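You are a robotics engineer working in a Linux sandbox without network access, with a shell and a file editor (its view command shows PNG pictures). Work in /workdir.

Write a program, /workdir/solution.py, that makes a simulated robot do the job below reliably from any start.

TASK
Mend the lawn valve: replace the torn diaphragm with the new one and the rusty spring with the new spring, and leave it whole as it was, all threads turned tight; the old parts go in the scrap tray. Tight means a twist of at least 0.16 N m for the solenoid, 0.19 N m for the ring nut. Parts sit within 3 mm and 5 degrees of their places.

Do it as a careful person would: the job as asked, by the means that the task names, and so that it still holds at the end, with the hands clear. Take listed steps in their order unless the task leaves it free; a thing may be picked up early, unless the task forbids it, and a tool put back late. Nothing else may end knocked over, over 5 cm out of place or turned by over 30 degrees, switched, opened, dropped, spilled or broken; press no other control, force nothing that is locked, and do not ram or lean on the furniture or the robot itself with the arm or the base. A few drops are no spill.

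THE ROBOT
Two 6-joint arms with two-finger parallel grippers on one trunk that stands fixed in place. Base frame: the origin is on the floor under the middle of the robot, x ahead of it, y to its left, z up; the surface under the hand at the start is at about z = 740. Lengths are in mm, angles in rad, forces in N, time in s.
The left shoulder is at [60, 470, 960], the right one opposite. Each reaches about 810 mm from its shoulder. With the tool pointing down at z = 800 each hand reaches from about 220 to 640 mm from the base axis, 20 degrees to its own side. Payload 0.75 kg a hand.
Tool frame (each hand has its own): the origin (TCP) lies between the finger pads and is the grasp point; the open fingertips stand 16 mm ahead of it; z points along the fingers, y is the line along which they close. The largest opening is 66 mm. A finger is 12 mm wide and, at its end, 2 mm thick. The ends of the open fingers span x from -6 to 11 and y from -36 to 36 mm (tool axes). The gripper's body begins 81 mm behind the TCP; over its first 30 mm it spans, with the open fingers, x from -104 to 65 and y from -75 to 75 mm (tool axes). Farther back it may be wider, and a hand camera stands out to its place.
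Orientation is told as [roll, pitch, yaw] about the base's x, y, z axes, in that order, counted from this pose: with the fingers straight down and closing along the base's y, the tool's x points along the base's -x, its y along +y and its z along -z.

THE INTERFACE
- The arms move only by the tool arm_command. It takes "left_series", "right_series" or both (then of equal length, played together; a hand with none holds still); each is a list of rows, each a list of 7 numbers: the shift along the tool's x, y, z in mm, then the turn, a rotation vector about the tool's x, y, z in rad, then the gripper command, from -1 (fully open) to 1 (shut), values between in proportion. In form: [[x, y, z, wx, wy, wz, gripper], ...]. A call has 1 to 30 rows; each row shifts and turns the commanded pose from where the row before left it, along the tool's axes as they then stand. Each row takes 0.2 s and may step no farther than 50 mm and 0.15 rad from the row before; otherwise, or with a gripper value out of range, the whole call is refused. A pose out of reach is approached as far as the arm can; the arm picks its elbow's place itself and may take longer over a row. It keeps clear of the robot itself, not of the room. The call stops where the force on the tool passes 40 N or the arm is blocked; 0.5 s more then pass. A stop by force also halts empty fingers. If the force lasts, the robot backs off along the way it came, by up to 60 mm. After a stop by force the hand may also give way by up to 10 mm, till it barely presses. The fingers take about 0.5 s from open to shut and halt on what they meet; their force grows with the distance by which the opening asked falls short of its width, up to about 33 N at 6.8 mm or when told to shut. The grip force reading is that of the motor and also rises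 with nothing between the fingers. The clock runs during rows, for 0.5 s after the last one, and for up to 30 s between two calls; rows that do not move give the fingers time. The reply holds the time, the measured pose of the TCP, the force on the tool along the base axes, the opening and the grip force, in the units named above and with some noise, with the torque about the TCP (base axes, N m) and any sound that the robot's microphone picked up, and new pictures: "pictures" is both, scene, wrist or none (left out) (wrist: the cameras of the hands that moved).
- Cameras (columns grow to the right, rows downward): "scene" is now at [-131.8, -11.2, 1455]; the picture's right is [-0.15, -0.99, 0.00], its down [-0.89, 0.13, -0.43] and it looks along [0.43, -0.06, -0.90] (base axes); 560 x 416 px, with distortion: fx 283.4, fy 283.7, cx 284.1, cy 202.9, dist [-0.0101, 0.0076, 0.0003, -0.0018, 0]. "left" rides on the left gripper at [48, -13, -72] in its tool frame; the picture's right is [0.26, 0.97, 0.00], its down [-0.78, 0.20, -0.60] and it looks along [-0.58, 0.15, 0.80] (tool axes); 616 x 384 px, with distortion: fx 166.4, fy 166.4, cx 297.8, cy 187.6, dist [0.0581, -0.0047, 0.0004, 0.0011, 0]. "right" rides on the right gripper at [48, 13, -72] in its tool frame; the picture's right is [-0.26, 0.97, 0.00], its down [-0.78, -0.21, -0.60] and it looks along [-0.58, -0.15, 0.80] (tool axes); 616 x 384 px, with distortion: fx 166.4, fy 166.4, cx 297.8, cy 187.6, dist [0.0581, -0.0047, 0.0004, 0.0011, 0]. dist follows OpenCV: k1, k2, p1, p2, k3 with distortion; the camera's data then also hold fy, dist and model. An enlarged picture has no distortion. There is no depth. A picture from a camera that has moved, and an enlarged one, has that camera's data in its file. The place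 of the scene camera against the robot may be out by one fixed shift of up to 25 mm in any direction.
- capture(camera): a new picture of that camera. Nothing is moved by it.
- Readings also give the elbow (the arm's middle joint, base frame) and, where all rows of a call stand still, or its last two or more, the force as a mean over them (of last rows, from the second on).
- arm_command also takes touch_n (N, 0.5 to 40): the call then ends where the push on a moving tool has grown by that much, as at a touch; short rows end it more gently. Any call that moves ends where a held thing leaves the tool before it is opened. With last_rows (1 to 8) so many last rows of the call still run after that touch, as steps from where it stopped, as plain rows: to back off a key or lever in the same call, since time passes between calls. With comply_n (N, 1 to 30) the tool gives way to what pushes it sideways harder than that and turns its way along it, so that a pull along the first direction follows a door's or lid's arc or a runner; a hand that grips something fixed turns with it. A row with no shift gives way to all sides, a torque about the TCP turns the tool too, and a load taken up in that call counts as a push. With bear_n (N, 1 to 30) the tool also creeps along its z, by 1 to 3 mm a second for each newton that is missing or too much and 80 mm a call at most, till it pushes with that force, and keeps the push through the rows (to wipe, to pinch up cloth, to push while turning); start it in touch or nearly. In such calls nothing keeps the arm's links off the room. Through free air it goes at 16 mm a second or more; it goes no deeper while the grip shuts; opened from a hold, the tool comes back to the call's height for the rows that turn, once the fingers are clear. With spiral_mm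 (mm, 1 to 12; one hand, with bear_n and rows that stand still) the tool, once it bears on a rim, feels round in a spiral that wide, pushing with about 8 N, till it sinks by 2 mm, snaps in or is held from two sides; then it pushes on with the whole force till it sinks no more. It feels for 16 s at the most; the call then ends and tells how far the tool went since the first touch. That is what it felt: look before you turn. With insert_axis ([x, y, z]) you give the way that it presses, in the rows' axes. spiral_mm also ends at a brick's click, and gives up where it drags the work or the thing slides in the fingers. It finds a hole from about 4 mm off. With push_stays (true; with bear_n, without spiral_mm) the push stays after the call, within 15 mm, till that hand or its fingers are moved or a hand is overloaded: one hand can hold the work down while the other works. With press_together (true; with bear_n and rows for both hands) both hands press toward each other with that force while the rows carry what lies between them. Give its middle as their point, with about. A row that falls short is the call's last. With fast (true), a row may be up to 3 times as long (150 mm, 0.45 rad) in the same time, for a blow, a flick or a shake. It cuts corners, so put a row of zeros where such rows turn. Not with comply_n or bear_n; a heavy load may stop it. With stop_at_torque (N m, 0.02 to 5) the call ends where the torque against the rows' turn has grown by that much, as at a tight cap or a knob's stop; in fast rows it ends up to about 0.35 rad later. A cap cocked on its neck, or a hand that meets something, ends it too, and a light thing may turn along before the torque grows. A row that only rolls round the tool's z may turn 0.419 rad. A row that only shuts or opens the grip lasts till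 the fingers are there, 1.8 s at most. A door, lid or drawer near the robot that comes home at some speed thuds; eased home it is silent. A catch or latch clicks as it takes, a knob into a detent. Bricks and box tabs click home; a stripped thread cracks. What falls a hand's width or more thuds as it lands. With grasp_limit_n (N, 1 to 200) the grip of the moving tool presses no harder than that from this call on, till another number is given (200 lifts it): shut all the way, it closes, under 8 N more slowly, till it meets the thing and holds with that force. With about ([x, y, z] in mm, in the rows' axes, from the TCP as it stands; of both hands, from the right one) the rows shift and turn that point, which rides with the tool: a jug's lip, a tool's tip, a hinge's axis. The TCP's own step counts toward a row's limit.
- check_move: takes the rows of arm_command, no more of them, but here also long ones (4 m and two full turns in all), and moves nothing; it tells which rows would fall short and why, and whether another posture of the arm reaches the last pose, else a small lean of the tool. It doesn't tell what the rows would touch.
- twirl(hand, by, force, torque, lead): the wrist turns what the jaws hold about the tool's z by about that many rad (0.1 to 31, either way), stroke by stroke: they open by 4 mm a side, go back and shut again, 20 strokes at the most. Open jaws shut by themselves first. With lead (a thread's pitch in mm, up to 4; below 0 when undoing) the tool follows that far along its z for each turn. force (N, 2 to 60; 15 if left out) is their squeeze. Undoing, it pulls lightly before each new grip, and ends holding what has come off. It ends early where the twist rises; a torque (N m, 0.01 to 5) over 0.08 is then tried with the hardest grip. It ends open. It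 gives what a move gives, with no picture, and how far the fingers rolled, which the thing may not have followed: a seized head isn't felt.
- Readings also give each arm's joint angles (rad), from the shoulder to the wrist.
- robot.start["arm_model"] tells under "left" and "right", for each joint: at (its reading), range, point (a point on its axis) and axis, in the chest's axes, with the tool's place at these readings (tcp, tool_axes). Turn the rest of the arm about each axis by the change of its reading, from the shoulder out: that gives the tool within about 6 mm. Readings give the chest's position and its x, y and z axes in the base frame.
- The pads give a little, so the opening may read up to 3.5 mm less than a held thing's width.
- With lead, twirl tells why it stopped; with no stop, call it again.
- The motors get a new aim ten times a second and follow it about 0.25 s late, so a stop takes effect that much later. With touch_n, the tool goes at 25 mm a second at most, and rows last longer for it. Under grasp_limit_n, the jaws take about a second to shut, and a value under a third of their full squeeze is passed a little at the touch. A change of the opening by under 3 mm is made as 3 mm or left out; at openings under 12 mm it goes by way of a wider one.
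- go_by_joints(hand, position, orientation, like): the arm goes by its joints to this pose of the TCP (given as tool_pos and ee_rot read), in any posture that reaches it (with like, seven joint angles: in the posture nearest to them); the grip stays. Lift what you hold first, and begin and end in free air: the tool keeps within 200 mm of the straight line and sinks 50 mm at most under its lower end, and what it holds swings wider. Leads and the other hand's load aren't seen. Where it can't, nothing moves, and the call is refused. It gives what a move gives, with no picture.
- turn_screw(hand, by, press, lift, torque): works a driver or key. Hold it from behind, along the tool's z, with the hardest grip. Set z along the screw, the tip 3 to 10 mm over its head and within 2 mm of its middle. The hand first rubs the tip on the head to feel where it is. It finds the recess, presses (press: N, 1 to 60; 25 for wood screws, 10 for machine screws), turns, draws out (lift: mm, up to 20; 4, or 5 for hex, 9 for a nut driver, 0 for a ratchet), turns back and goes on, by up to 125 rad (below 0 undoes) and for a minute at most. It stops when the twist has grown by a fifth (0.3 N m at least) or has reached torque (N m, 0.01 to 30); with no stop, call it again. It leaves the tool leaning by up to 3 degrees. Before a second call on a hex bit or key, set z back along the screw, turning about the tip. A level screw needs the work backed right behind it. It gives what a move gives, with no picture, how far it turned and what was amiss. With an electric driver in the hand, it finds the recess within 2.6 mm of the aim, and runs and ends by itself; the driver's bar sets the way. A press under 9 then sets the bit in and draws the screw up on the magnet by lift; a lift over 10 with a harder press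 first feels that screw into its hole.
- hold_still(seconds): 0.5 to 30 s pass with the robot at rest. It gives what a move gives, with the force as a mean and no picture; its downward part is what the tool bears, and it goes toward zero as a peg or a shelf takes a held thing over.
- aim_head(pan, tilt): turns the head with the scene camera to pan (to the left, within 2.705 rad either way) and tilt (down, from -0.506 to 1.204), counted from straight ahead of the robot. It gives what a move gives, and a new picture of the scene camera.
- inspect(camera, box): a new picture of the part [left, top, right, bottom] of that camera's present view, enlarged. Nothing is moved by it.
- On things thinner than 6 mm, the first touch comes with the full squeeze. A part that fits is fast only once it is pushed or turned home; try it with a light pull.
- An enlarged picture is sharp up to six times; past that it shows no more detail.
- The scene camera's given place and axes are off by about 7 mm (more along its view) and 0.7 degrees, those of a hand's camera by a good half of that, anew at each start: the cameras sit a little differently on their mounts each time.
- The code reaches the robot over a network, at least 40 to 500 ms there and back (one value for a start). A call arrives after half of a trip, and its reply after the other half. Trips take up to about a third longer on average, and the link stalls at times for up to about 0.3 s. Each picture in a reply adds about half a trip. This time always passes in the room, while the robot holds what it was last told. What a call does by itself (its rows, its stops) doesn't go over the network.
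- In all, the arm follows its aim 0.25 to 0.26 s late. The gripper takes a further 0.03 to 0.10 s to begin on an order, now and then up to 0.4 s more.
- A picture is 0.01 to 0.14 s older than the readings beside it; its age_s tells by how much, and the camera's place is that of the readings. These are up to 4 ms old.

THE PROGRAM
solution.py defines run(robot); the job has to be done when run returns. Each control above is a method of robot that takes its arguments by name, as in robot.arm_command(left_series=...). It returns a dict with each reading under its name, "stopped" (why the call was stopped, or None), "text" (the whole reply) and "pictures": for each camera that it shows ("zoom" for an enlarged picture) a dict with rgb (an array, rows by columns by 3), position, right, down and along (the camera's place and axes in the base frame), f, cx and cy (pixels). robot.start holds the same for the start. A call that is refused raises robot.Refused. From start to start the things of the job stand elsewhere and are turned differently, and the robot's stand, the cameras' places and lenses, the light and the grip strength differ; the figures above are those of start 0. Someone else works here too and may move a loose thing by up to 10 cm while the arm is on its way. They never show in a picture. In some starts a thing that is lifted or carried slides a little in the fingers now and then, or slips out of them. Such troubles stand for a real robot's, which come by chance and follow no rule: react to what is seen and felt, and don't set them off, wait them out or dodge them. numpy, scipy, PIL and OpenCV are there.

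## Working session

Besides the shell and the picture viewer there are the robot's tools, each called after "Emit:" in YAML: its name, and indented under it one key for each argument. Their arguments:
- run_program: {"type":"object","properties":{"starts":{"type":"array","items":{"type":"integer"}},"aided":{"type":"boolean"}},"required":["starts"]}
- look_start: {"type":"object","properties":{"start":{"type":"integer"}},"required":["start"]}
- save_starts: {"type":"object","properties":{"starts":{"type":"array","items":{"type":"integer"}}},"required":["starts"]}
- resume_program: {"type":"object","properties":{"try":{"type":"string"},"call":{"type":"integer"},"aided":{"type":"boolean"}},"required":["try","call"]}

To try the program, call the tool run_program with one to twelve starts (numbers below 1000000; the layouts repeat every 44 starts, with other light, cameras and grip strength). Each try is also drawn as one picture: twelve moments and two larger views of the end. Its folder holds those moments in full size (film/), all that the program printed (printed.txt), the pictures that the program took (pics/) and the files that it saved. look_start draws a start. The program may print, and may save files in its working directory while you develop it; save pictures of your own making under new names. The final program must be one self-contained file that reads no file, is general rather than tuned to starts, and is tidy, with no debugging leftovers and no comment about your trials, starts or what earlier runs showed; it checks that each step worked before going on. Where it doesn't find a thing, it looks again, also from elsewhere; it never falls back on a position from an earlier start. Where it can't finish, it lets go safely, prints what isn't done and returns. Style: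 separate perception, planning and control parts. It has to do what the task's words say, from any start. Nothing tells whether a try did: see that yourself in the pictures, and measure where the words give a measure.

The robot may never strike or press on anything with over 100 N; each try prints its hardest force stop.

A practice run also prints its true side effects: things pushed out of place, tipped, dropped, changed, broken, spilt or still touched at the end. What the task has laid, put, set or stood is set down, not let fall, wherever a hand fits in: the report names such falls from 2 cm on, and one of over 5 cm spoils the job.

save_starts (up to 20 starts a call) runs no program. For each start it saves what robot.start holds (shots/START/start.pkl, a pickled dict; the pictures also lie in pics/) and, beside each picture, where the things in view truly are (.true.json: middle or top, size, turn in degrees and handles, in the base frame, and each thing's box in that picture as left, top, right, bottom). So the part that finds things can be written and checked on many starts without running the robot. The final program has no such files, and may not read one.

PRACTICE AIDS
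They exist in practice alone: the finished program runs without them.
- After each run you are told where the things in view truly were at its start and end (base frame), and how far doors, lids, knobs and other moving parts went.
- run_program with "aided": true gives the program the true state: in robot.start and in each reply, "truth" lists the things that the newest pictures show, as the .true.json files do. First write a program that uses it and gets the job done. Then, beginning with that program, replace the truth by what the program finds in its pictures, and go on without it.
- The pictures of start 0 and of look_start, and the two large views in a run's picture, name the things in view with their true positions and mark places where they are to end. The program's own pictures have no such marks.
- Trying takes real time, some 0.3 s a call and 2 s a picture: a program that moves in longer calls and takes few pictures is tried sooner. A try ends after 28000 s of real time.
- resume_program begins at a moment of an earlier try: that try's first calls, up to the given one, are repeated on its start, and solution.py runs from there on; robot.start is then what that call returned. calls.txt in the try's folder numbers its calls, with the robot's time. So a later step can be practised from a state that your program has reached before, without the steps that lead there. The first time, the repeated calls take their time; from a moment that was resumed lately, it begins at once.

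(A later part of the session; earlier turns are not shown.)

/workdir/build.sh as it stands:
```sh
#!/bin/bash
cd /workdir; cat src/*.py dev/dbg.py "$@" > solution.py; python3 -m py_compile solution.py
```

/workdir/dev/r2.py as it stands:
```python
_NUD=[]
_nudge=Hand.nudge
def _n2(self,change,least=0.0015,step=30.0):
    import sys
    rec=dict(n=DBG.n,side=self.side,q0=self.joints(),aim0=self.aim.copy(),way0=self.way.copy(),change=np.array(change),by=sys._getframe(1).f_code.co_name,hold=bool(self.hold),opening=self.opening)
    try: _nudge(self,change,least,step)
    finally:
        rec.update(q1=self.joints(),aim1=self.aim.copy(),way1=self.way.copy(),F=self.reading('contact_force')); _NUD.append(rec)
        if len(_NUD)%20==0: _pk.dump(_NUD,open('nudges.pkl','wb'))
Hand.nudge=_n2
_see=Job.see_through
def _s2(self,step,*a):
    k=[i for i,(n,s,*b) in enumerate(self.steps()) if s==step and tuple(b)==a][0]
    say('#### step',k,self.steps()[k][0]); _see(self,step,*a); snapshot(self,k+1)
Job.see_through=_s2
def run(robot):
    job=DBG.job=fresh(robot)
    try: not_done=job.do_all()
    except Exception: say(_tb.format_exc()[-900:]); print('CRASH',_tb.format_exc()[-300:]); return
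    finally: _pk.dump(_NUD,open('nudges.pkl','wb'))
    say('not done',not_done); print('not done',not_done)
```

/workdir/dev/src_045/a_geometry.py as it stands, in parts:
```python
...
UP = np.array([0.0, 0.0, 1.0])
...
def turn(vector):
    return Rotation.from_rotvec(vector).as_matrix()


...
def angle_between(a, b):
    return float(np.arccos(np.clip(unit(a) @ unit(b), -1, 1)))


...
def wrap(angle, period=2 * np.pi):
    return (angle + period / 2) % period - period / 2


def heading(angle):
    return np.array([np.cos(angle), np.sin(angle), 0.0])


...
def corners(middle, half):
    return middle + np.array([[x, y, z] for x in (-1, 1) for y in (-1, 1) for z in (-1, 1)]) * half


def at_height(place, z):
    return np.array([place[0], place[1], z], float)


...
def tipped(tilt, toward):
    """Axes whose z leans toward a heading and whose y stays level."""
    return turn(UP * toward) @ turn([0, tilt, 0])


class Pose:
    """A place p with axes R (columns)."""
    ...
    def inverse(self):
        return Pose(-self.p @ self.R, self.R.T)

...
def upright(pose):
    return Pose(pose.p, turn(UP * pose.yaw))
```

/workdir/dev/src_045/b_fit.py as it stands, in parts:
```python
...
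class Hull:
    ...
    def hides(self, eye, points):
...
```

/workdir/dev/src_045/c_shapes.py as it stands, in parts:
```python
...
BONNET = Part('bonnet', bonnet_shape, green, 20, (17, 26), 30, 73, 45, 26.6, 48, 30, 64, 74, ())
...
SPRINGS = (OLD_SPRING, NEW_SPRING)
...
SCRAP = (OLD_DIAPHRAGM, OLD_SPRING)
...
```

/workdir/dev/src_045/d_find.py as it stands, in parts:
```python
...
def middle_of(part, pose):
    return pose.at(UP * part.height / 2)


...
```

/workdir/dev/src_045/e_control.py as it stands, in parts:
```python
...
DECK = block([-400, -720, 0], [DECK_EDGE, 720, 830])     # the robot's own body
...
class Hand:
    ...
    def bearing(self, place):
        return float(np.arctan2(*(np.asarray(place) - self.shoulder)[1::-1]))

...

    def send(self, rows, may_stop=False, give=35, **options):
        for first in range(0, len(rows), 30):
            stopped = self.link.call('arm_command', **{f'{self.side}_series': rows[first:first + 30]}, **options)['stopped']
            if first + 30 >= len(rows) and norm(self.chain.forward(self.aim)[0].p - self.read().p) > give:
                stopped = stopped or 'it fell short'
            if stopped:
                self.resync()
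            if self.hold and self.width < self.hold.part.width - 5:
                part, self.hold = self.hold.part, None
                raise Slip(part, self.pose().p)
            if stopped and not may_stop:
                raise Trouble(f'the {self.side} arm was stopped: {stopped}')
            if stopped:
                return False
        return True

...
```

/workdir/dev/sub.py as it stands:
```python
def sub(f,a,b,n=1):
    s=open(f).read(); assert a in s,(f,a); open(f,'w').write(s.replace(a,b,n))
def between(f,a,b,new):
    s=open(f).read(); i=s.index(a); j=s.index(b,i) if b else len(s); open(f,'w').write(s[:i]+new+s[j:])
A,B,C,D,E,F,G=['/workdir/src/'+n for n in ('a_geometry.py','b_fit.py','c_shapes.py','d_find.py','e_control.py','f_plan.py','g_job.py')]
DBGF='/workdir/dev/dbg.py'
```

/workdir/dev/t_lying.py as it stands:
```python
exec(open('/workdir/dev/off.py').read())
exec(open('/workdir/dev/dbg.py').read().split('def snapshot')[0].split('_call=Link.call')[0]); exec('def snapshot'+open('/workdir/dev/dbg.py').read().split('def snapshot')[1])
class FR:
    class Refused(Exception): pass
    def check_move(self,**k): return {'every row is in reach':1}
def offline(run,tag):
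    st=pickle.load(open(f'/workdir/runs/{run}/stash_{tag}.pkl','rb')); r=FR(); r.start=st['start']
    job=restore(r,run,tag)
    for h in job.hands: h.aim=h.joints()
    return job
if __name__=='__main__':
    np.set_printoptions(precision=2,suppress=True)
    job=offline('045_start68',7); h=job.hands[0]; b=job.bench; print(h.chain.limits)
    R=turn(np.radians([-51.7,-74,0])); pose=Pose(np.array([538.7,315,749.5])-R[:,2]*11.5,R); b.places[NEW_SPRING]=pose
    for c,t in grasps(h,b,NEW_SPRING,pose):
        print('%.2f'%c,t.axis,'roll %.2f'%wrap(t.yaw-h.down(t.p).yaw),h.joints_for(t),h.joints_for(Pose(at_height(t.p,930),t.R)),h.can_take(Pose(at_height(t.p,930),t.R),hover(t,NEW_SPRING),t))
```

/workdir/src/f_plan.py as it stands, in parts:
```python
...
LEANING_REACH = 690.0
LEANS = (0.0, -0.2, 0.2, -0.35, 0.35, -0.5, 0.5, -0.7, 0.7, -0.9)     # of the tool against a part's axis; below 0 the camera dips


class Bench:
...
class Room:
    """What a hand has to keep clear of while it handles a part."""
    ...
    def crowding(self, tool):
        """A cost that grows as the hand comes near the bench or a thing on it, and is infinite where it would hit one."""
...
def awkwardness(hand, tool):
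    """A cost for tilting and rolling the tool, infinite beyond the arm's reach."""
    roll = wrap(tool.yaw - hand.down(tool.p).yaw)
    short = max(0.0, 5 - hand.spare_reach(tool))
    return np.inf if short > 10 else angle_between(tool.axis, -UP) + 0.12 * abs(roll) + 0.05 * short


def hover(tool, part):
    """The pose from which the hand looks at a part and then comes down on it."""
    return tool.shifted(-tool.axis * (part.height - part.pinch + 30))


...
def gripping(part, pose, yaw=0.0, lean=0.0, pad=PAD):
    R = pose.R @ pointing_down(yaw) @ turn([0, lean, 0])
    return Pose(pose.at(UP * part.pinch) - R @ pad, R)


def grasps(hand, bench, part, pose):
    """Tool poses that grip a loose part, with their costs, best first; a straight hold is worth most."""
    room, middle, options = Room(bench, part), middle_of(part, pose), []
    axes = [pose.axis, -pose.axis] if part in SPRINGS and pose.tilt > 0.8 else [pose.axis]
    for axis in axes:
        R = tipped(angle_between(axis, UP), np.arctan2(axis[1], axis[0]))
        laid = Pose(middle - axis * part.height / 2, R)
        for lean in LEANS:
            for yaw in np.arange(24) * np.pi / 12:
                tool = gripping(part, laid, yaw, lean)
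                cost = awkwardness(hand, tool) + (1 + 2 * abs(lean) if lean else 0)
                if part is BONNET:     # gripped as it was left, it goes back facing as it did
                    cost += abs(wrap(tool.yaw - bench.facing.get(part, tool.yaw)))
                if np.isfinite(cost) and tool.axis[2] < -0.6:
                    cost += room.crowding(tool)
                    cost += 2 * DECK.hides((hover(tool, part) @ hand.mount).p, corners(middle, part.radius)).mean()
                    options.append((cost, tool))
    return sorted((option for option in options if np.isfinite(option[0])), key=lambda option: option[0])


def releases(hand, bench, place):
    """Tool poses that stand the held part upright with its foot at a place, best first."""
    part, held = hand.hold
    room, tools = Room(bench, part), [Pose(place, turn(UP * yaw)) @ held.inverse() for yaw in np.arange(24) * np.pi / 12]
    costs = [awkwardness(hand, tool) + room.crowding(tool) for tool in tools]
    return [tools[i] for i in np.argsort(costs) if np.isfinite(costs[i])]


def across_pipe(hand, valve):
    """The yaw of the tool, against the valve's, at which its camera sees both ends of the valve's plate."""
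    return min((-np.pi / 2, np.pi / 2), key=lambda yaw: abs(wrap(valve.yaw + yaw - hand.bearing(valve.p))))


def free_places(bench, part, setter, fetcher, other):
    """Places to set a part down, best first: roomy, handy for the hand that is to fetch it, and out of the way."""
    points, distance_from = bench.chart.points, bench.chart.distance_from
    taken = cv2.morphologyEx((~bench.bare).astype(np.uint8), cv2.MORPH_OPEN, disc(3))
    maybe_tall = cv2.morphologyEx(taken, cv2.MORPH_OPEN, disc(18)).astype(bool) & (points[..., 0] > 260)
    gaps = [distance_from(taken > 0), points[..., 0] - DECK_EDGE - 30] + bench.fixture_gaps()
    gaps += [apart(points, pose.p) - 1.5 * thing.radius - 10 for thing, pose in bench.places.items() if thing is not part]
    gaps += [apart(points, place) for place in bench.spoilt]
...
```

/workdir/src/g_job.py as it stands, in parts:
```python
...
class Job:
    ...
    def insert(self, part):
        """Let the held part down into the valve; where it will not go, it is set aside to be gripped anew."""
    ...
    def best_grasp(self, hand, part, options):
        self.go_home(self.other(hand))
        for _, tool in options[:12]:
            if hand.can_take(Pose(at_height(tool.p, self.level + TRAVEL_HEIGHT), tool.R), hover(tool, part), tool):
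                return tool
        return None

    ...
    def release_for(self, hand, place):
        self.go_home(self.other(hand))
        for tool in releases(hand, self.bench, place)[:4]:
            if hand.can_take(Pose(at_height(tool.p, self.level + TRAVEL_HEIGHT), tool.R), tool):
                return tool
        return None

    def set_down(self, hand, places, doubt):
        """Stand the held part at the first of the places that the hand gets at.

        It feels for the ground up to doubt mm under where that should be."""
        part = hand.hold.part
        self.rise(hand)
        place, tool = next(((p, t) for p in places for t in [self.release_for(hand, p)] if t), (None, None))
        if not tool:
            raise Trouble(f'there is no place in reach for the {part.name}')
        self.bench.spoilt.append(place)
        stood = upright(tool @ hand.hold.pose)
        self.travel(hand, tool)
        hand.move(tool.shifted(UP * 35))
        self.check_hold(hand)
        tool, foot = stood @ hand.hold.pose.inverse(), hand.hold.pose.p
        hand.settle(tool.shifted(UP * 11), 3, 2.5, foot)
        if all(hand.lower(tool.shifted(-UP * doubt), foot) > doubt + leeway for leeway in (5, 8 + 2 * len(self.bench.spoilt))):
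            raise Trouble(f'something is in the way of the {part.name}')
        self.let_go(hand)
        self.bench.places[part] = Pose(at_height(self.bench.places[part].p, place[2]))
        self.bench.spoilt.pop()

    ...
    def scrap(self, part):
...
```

```bash
cd /workdir && python3 - <<'E'
import sys; sys.path.insert(0,'dev')
from sub import *
sub(E,"may_stop=False, give=35,","may_stop=False, give=55,")
sub(F,"""; below 0 the camera dips
""","""; below 0 the camera dips
CROSSWISE = -np.pi / 2
""")
between(F,'def grasps(','def across_pipe','''def grasps(hand, bench, part, pose):
    """Tool poses that grip a loose part, with their costs, best first.

    A straight hold is worth most. Held crosswise, a lying spring can only be laid down again, which does for scrap."""
    room, middle, options = Room(bench, part), middle_of(part, pose), []
    axes, leans = [pose.axis], {lean: 1 + 2 * abs(lean) if lean else 0 for lean in LEANS}
    if part in SPRINGS and pose.tilt > 0.8:
        axes, leans[CROSSWISE] = [pose.axis, -pose.axis], 0 if part in SCRAP else 6
    for axis in axes:
        R = tipped(angle_between(axis, UP), np.arctan2(axis[1], axis[0]))
        laid = Pose(middle - axis * part.height / 2, R)
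        for lean, drawback in leans.items():
            for yaw in YAWS:
                tool = gripping(part, laid, yaw, lean)
                cost = drawback + awkwardness(hand, tool)
                if part is BONNET:     # gripped as it was left, it goes back facing as it did
                    cost += abs(wrap(tool.yaw - bench.facing.get(part, tool.yaw)))
                if np.isfinite(cost) and tool.axis[2] < -0.6:
                    cost += room.crowding(tool)
                    cost += 2 * DECK.hides((hover(tool, part) @ hand.mount).p, corners(middle, part.radius)).mean()
                    options.append((cost, tool))
    return sorted((option for option in options if np.isfinite(option[0])), key=lambda option: option[0])


def releases(hand, bench, place):
    """Tool poses that stand the held part at a place, best first.

    A spring that is held crosswise is laid square to the arm, since it can then be gripped aslant and stood up."""
    part, held = hand.hold
    poses = [Pose(place, turn(UP * yaw)) for yaw in YAWS]
    if abs(held.axis[2]) < 0.4:
        poses = [Pose(place + UP * part.radius, tipped(tilt, yaw)) @ Pose(-UP * part.height / 2)
                 for tilt in (-np.pi / 2, np.pi / 2) for yaw in YAWS]
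    room, tools = Room(bench, part), [pose @ held.inverse() for pose in poses]
    costs = [awkwardness(hand, tool) + room.crowding(tool) + abs(pose.axis @ heading(hand.bearing(place)))
             for pose, tool in zip(poses, tools)]
    return [tools[i] for i in np.argsort(costs) if np.isfinite(costs[i])]


''')
sub(F,"""CROSSWISE = -np.pi / 2
""","""CROSSWISE = -np.pi / 2
YAWS = np.arange(24) * np.pi / 12
""")
sub(G,"options[:12]","options[:30]")
sub(G,"releases(hand, self.bench, place)[:4]","releases(hand, self.bench, place)[:12]")
sub(G,'"""Stand the held part at the first','"""Set the held part down at the first')
sub(G,"stood = upright(tool @ hand.hold.pose)","resting = tool @ hand.hold.pose")
sub(G,"tool, foot = stood @ hand","tool, foot = resting @ hand")
sub(G,"Pose(at_height(self.bench.places[part].p, place[2]))","Pose(at_height(self.bench.places[part].p, resting.p[2]), resting.R)")
E
python3 dev/t_lying.py; grep -v plug runs/043_start55/log.txt | grep -A28 "step 7" | cut -c1-200
```

```text
[[-3.05  3.05]
 [-1.82  1.22]
 [ 0.03  3.11]
 [-3.05  3.05]
 [-1.83  2.2 ]
 [-3.05  3.05]]
3.98 [ 0.63 -0.44 -0.64] roll -0.30 [-0.16  0.67  2.07 -2.41  0.58 -2.81] [-0.16  0.2   2.02 -1.29  0.4  -1.6 ] False
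4.31 [ 0.51 -0.36 -0.78] roll 2.84 [-0.19  0.63  1.98 -1.9   0.32  0.87] [-0.2   0.22  1.87 -0.54  0.52  2.31] False
6.21 [ 0. -0. -1.] roll -0.29 [-0.32  0.82  1.31  0.02  1.05 -0.29] [-0.32  0.6   1.13  0.02  1.46 -0.29] True
6.22 [ 0.53 -0.58 -0.62] roll -0.01 [-0.07  0.71  1.98 -1.98  0.68 -2.29] [-0.07  0.26  1.95 -1.27  0.63 -1.43] False
6.29 [ 0.72 -0.3  -0.62] roll -0.60 [-0.27  0.64  2.1   0.22 -0.47 -0.24] [-0.25  0.17  2.1  -1.79  0.16 -2.24] False
6.51 [ 0. -0. -1.] roll 2.84 [-0.32  0.8   1.35  0.02  1.02  2.85] [-0.32  0.57  1.17  0.02  1.44  2.85] True
7.89 [ 0.15  0.21 -0.97] roll -0.29 [-0.43  0.8   1.39  0.35  0.97  0.02] [-0.43  0.55  1.23  0.29  1.36 -0.12] True
7.89 [-0.14 -0.21 -0.97] roll -0.30 [-0.22  0.9   1.18 -0.24  1.21 -0.51] [-0.22  0.68  1.   -0.22  1.6  -0.4 ] True
8.20 [-0.14 -0.21 -0.97] roll 2.84 [-0.22  0.88  1.23 -0.24  1.19  2.62] [-0.22  0.65  1.05 -0.22  1.58  2.73] True
8.20 [ 0.15  0.21 -0.97] roll 2.85 [-0.43  0.78  1.43  0.35  0.94 -3.03] [-0.43  0.52  1.28  0.29  1.34  3.03] False
[ 346  461] #### step 7 put in the new spring
[ 346  461] > pick new spring left
[ 347  461]  grasp left (array([398.8, 258. , 759.2]), 'tilt', array([-38.7,   1.4]), 'roll 2.6') cost 3.63 1 checks
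[ 355  479]  fit_part new spring 2 [399.2 242.1 752.6] d [-0.5 -6.1  0.9] tilt [-84.8 -24. ] share 0.73 128 T[400, 244, 750] y-168.0 t90
[ 355  479] > pick new spring left
[ 356  479]  grasp left (array([398.4, 252. , 760. ]), 'tilt', array([-39.,   2.]), 'roll 2.6') cost 3.49 1 checks
[ 361  487]  fit_part new spring 2 [398.8 242.1 752.8] d [-0.4 -0.   0.2] tilt [-85.4 -22.4] share 0.81 128 T[400, 244, 750] y-168.0 t90
[ 365  494]  gripped left [397.9 251.5 761.1] tilt [-39.1   2.8] w 18.9 20.5 F [-0.7  1.2 -0.6] M [0.03, -0.05, -0.01] lag [ 3 -3  8 -1  0 -6] q6 1.22
[ 368  498]  fit_held new spring pinch [ 2.7 -0.  11.6] d [ 1.4 -0.   0.2] lean -51.9 was -51.6 share 0.85 53 w 18.9 T[398, 243, 920] y-167.0 t89
[ 368  498] places new spring [[512, 180], [272, 148], [552, 468], [264, -32]]
[ 368  498] > set_down left  
[ 373  509]  fit_held new spring pinch [ 2.5  0.2 11.7] d [-0.1  0.2  0.2] lean -52.0 was -51.9 share 0.84 49 w 18.7 T[514, 178, 784] y-20.0 t178
[ 381  518]  lowered short 11.2 in 7 calls, off [ 2.4 -1.8]
[ 381  518]   left [513.9 186.2 765. ] tilt [-52.9  -0.4] w 18.7 19.8 F [-5.6  1.5  3.5] M [0.03, -0.09, 0.04] lag [ 1  3  4 -1 -7 -4] q6 -2.20
[ 383  521] > pick new spring left
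[ 384  521]  grasp left (array([514.9, 176.3, 764.7]), 'tilt', array([0., 0.]), 'roll -0.7') cost 0.09 1 checks
[ 389  528]  fit_part new spring 2 [517.  182.6 753.2] d [2.6 4.4 1.1] tilt [ 0.1 -0.6] share 0.88 128 T[516, 179, 751] y-20.0 t180
[ 397  538]  gripped left [517.8 181.2 764.9] tilt [ 0.2 -0.6] w 19.4 21.8 F [-3.7  2.8 -0.1] M [0.0, -0.09, 0.03] lag [  0 -14  17  -3 -15   4] q6 -0.74
[ 400  541]  fit_held new spring pinch [ 1.7 -0.   9.9] d [ 0.1 -0.  -0.3] lean -0.4 was 0.1 share 0.73 55 w 19.4 T[516, 180, 913] y-20.0 t180
[ 400  541] > insert new spring
[ 402  544]  plate [367.2  85.4 740.7] d [-0.1  0.1] yaw 51.2 share 1.00 94 T[364, 81, 775] y-130.0 t0
[ 403  544]  fit_held new spring pinch [ 1.7 -0.2 10.1] d [-0.  -0.2  0.2] lean -0.4 was -0.4 share 0.75 55 w 19.4 T[366, 82, 919] y17.0 t179
[ 405  547]  plate [367.4  85.1 740.7] d [ 0.2 -0.2] yaw 51.2 share 1.00 78 T[364, 81, 775] y-130.0 t0
[ 417  560]  lowered short -1.1 in 11 calls, off [-1.1 -0.2]
[ 417  560]   left [367.6  84.4 825.7] tilt [-1.2 -0.4] w 18.9 20.2 F [-2.4  3.8  8.4] M [-0.05, -0.09, -0.11] lag [ -6  11  11 -12   3  -2] q6 0.23
[ 419  563] > find_in_valve new spring
[ 421  564]  plate [367.5  85.3 740.7] d [0.1 0.2] yaw 51.2 share 1.00 74 T[364, 81, 775] y-130.0 t0
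[ 424  567]  seated new spring miss [-0.8  0.1 -0.2] t6 share 0.72 128 look True T[364, 81, 816] y28.0 t180 T[364, 81, 775] y-130.0 t0
[ 424  567] === stash 8 at call 424
```

```bash
cd /workdir && ./build.sh dev/r2.py && wc -l src/*.py solution.py && ls runs | tail -30
```

```text
   118 src/a_geometry.py
   281 src/b_fit.py
   170 src/c_shapes.py
   206 src/d_find.py
   400 src/e_control.py
   207 src/f_plan.py
   657 src/g_job.py
  2185 solution.py
  4224 total
043_start67
043_start70
043_start71
043_start74
043_start79
043_start81
044_start51
044_start52
044_start54
044_start58
044_start59
044_start62
044_start63
044_start64
044_start65
044_start66
044_start69
044_start72
045_start61
045_start65
045_start68
045_start75
045_start76
045_start77
045_start78
045_start80
045_start82
045_start84
045_start85
045_start86
```

```bash
cd /workdir && cat src/f_plan.py
```

```text
# ======================================================================== planning: grasps, releases and free places

UPRIGHT_REACH = 575.0     # from the shoulder, with the tool pointing straight down at the bench
LEANING_REACH = 690.0
LEANS = (0.0, -0.2, 0.2, -0.35, 0.35, -0.5, 0.5, -0.7, 0.7, -0.9)     # of the tool against a part's axis; below 0 the camera dips
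CROSSWISE = -np.pi / 2
YAWS = np.arange(24) * np.pi / 12


class Bench:
    """What is known of the work: the valve, the parts in it, the places of the loose ones, and where it is bare."""

    def __init__(self, valve):
        self.valve, self.tray = valve, None
        self.inside = [OLD_DIAPHRAGM, OLD_SPRING, BONNET]
        self.places = {}      # of the loose parts whose place is known
        self.hints = {}       # where to look first for the others
        self.spoilt = []      # places where setting down has failed
        self.mistaken = []    # parts, each with a place where something else has been taken for it
        self.undone = 0.0     # how far the ring nut is turned back from its seat
        self.facing = {}      # the tool's yaw when it last let go of each part
        self.chart = Chart(self.level, 4.0)
        self.looks, self.sightings, self.redness = np.zeros((3,) + self.chart.points.shape[:2])

    @property
    def level(self):
        return self.valve.p[2]

    def in_valve(self, height):
        return self.valve.shifted(UP * height)

    @property
    def nut(self):
        """The ring nut, with the height at which it now sits."""
        return NUT._replace(seat=NUT.seat + np.clip(self.undone, 0, NUT_THREAD) * NUT_PITCH / (2 * np.pi))

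    def forget(self, part, near):
        self.places.pop(part, None)
        self.inside = [thing for thing in self.inside if thing is not part]
        self.hints[part] = near

    def in_tray(self, place, margin=0):
        return bool((np.abs(self.tray.local(place)) < TRAY - margin)[:2].all())

    def note_bare(self, view):
        hue = self.chart.lay(view, wood_hue, np.nan)
        wood = np.isfinite(hue)
        if wood.sum() > 500:
            self.looks += self.chart.seen(view)
            self.sightings[wood] += 1
            self.redness[wood] += hue[wood] - np.median(hue[wood])

    @property
    def bare(self):
        """Where the bench's own wood has been seen; boards that lie on it are redder."""
        redness = cv2.blur(self.redness, (5, 5)) / np.maximum(cv2.blur(self.sightings, (5, 5)), 0.1)
        boards = cv2.dilate(cv2.erode((redness > 0.06).astype(np.uint8), disc(6)), disc(10))
        return (self.sightings > 0.45 * self.looks) & (boards == 0)

    def fixture_gaps(self):
        """How far each place of the chart is from the valve and from the tray."""
        return [(np.abs(pose.local(self.chart.points)) - size)[..., :2].max(-1)
                for pose, size in ((self.valve, PLATE), (self.tray, TRAY))]

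    @property
    def clutter(self):
        """How high an unknown thing may stand at each place of the chart: the wider it is, the higher."""
        unknown = (self.sightings <= 0.45 * self.looks) & (self.chart.points[..., 0] > DECK_EDGE + 60)
        unknown &= np.min(self.fixture_gaps(), 0) > 25
        depth = self.chart.distance_from(cv2.morphologyEx(unknown.astype(np.uint8), cv2.MORPH_OPEN, disc(3)) == 0)
        return np.minimum(4.5 * depth, 270)

    def is_taken(self, place, part):
        """Whether what is seen at a place is known to be something other than this part."""
        if part in SPARES and part not in self.hints and self.in_tray(place):
            return True
        return (any(apart(place, pose.p) < 0.8 * thing.radius for thing, pose in self.places.items())
                or sum(thing is part and apart(place, wrong) < 25 for thing, wrong in self.mistaken) > 1)


class Room:
    """What a hand has to keep clear of while it handles a part."""
    BODY = np.array([[x, y, z] for x in np.linspace(-104, 65, 8) for y in np.linspace(-75, 75, 7) for z in (-81, -111)]
                    + [[60, y, -62] for y in (-35, 0, 35)] + [[x, y, -200] for x in (-45, 45) for y in (-45, 45)])

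    def __init__(self, bench, part):
        self.chart, self.clutter, self.level = bench.chart, bench.level + bench.clutter, bench.level
        if part in bench.places:
            self.level = min(self.level, lowest(part, bench.places[part]))
        valve = [block(-PLATE * [1, 1, 0], PLATE), drum(27, 0, 64), PIPE_HULL] + (TOP_HULLS if BONNET in bench.inside else [])
        self.hulls = [DECK.placed(Pose([-6, 0, 0]))] + [hull.placed(bench.valve) for hull in valve]
        self.hulls += [hull for thing, pose in bench.places.items() if thing is not part for hull in hulls_of(thing, pose)]
        self.fingers = np.array([[FINGER_MIDDLE + x, side * min(part.opening / 2 + y, 75), FINGER_END - back]
                                 for back in (0, 10, 20, 35, 50, 65, 80) for x in (-5.1 - 0.34 * back, 4.8 + 0.21 * back)
                                 for y in (0.1 * back, 1.7 + 0.44 * back) for side in (-1, 1)])

    def crowding(self, tool):
        """A cost that grows as the hand comes near the bench or a thing on it, and is infinite where it would hit one."""
        body = tool.at(self.BODY)
        points = np.vstack([tool.at(self.fingers), body])
        gap = min([hull.gap(points) for hull in self.hulls] + [2 * (points[:, 2].min() - self.level) + 6])
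        doubt = ramp((self.clutter[self.chart.cells(body)] - body[:, 2]).max(), -10, 60)
        return np.inf if gap < 0 else 3 * max(0.0, 1 - gap / 20) ** 2 + 1.2 * doubt


def awkwardness(hand, tool):
    """A cost for tilting and rolling the tool, infinite beyond the arm's reach."""
    roll = wrap(tool.yaw - hand.down(tool.p).yaw)
    short = max(0.0, 5 - hand.spare_reach(tool))
    return np.inf if short > 10 else angle_between(tool.axis, -UP) + 0.12 * abs(roll) + 0.05 * short


def hover(tool, part):
    """The pose from which the hand looks at a part and then comes down on it."""
    return tool.shifted(-tool.axis * (part.height - part.pinch + 30))


def lifted(tool, part):
    """The pose to which the hand first lifts a part: off the bench, and out from under the edge of the robot's body."""
    return tool.shifted([max(0.0, DECK_EDGE + part.radius + 20 - tool.at(PAD)[0]), 0, 30])


def gripping(part, pose, yaw=0.0, lean=0.0, pad=PAD):
    R = pose.R @ pointing_down(yaw) @ turn([0, lean, 0])
    return Pose(pose.at(UP * part.pinch) - R @ pad, R)


def grasps(hand, bench, part, pose):
    """Tool poses that grip a loose part, with their costs, best first.

    A straight hold is worth most. Held crosswise, a lying spring can only be laid down again, which does for scrap."""
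    room, middle, options = Room(bench, part), middle_of(part, pose), []
    axes, leans = [pose.axis], {lean: 1 + 2 * abs(lean) if lean else 0 for lean in LEANS}
    if part in SPRINGS and pose.tilt > 0.8:
        axes, leans[CROSSWISE] = [pose.axis, -pose.axis], 0 if part in SCRAP else 6
    for axis in axes:
        R = tipped(angle_between(axis, UP), np.arctan2(axis[1], axis[0]))
        laid = Pose(middle - axis * part.height / 2, R)
        for lean, drawback in leans.items():
            for yaw in YAWS:
                tool = gripping(part, laid, yaw, lean)
                cost = drawback + awkwardness(hand, tool)
                if part is BONNET:     # gripped as it was left, it goes back facing as it did
                    cost += abs(wrap(tool.yaw - bench.facing.get(part, tool.yaw)))
                if np.isfinite(cost) and tool.axis[2] < -0.6:
                    cost += room.crowding(tool)
                    cost += 2 * DECK.hides((hover(tool, part) @ hand.mount).p, corners(middle, part.radius)).mean()
                    options.append((cost, tool))
    return sorted((option for option in options if np.isfinite(option[0])), key=lambda option: option[0])


def releases(hand, bench, place):
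    """Tool poses that stand the held part at a place, best first.

    A spring that is held crosswise is laid square to the arm, since it can then be gripped aslant and stood up."""
    part, held = hand.hold
    poses = [Pose(place, turn(UP * yaw)) for yaw in YAWS]
    if abs(held.axis[2]) < 0.4:
        poses = [Pose(place + UP * part.radius, tipped(tilt, yaw)) @ Pose(-UP * part.height / 2)
                 for tilt in (-np.pi / 2, np.pi / 2) for yaw in YAWS]
    room, tools = Room(bench, part), [pose @ held.inverse() for pose in poses]
    costs = [awkwardness(hand, tool) + room.crowding(tool) + abs(pose.axis @ heading(hand.bearing(place)))
             for pose, tool in zip(poses, tools)]
    return [tools[i] for i in np.argsort(costs) if np.isfinite(costs[i])]


def across_pipe(hand, valve):
    """The yaw of the tool, against the valve's, at which its camera sees both ends of the valve's plate."""
    return min((-np.pi / 2, np.pi / 2), key=lambda yaw: abs(wrap(valve.yaw + yaw - hand.bearing(valve.p))))


def free_places(bench, part, setter, fetcher, other):
    """Places to set a part down, best first: roomy, handy for the hand that is to fetch it, and out of the way."""
    points, distance_from = bench.chart.points, bench.chart.distance_from
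    taken = cv2.morphologyEx((~bench.bare).astype(np.uint8), cv2.MORPH_OPEN, disc(3))
    maybe_tall = cv2.morphologyEx(taken, cv2.MORPH_OPEN, disc(18)).astype(bool) & (points[..., 0] > 260)
    gaps = [distance_from(taken > 0), points[..., 0] - DECK_EDGE - 30] + bench.fixture_gaps()
    gaps += [apart(points, pose.p) - 1.5 * thing.radius - 10 for thing, pose in bench.places.items() if thing is not part]
    gaps += [apart(points, place) for place in bench.spoilt]
    room = np.min(gaps, 0) - max(part.opening / 2, part.radius)
    cost = 0.05 * apart(points, bench.valve.p) - np.minimum(room, 45)
    cost += 0.4 * np.maximum(0, 130 - distance_from(maybe_tall))
    cost += 0.3 * np.maximum(0, apart(points, fetcher.shoulder) - UPRIGHT_REACH + 10)
    cost += 0.3 * np.maximum(0, apart(points, setter.shoulder) - UPRIGHT_REACH + 15)
    cost += 0.3 * np.maximum(0, 270 - apart(points, setter.shoulder))
    if part is BONNET:
        cost += 0.5 * np.maximum(0, 155 - apart(points, bench.valve.p))
        cost += 0.1 * np.maximum(0, LEANING_REACH + 60 - apart(points, other.shoulder))
    farthest = LEANING_REACH if part in SCRAP else UPRIGHT_REACH + 5
    usable = (room > 8) & (apart(points, setter.shoulder) < UPRIGHT_REACH + 5) & (apart(points, fetcher.shoulder) < farthest)
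    score = np.where(usable, 500 - cost, 0).astype(np.float32)
    return [at_height(points[cell], bench.level) for cell in bench.chart.peaks(score, 1, 16)]


def tray_places(bench, hand):
    """Places on the tray's floor, best first: clear of what lies there, then near the hand's shoulder."""
    def cost(place):
        crowded = sum(max(0.0, thing.radius + 40 - apart(place, pose.p)) for thing, pose in bench.places.items())
        return crowded + 0.1 * apart(place, hand.shoulder) + sum(100 for bad in bench.spoilt if apart(place, bad) < 25)

    return sorted((bench.tray.at([x, y, TRAY_FLOOR]) for x in (-32, 32, 0) for y in (-9, 9)), key=cost)


def is_straight(hold):
    return angle_between(hold.pose.axis, -UP) < 0.14
```

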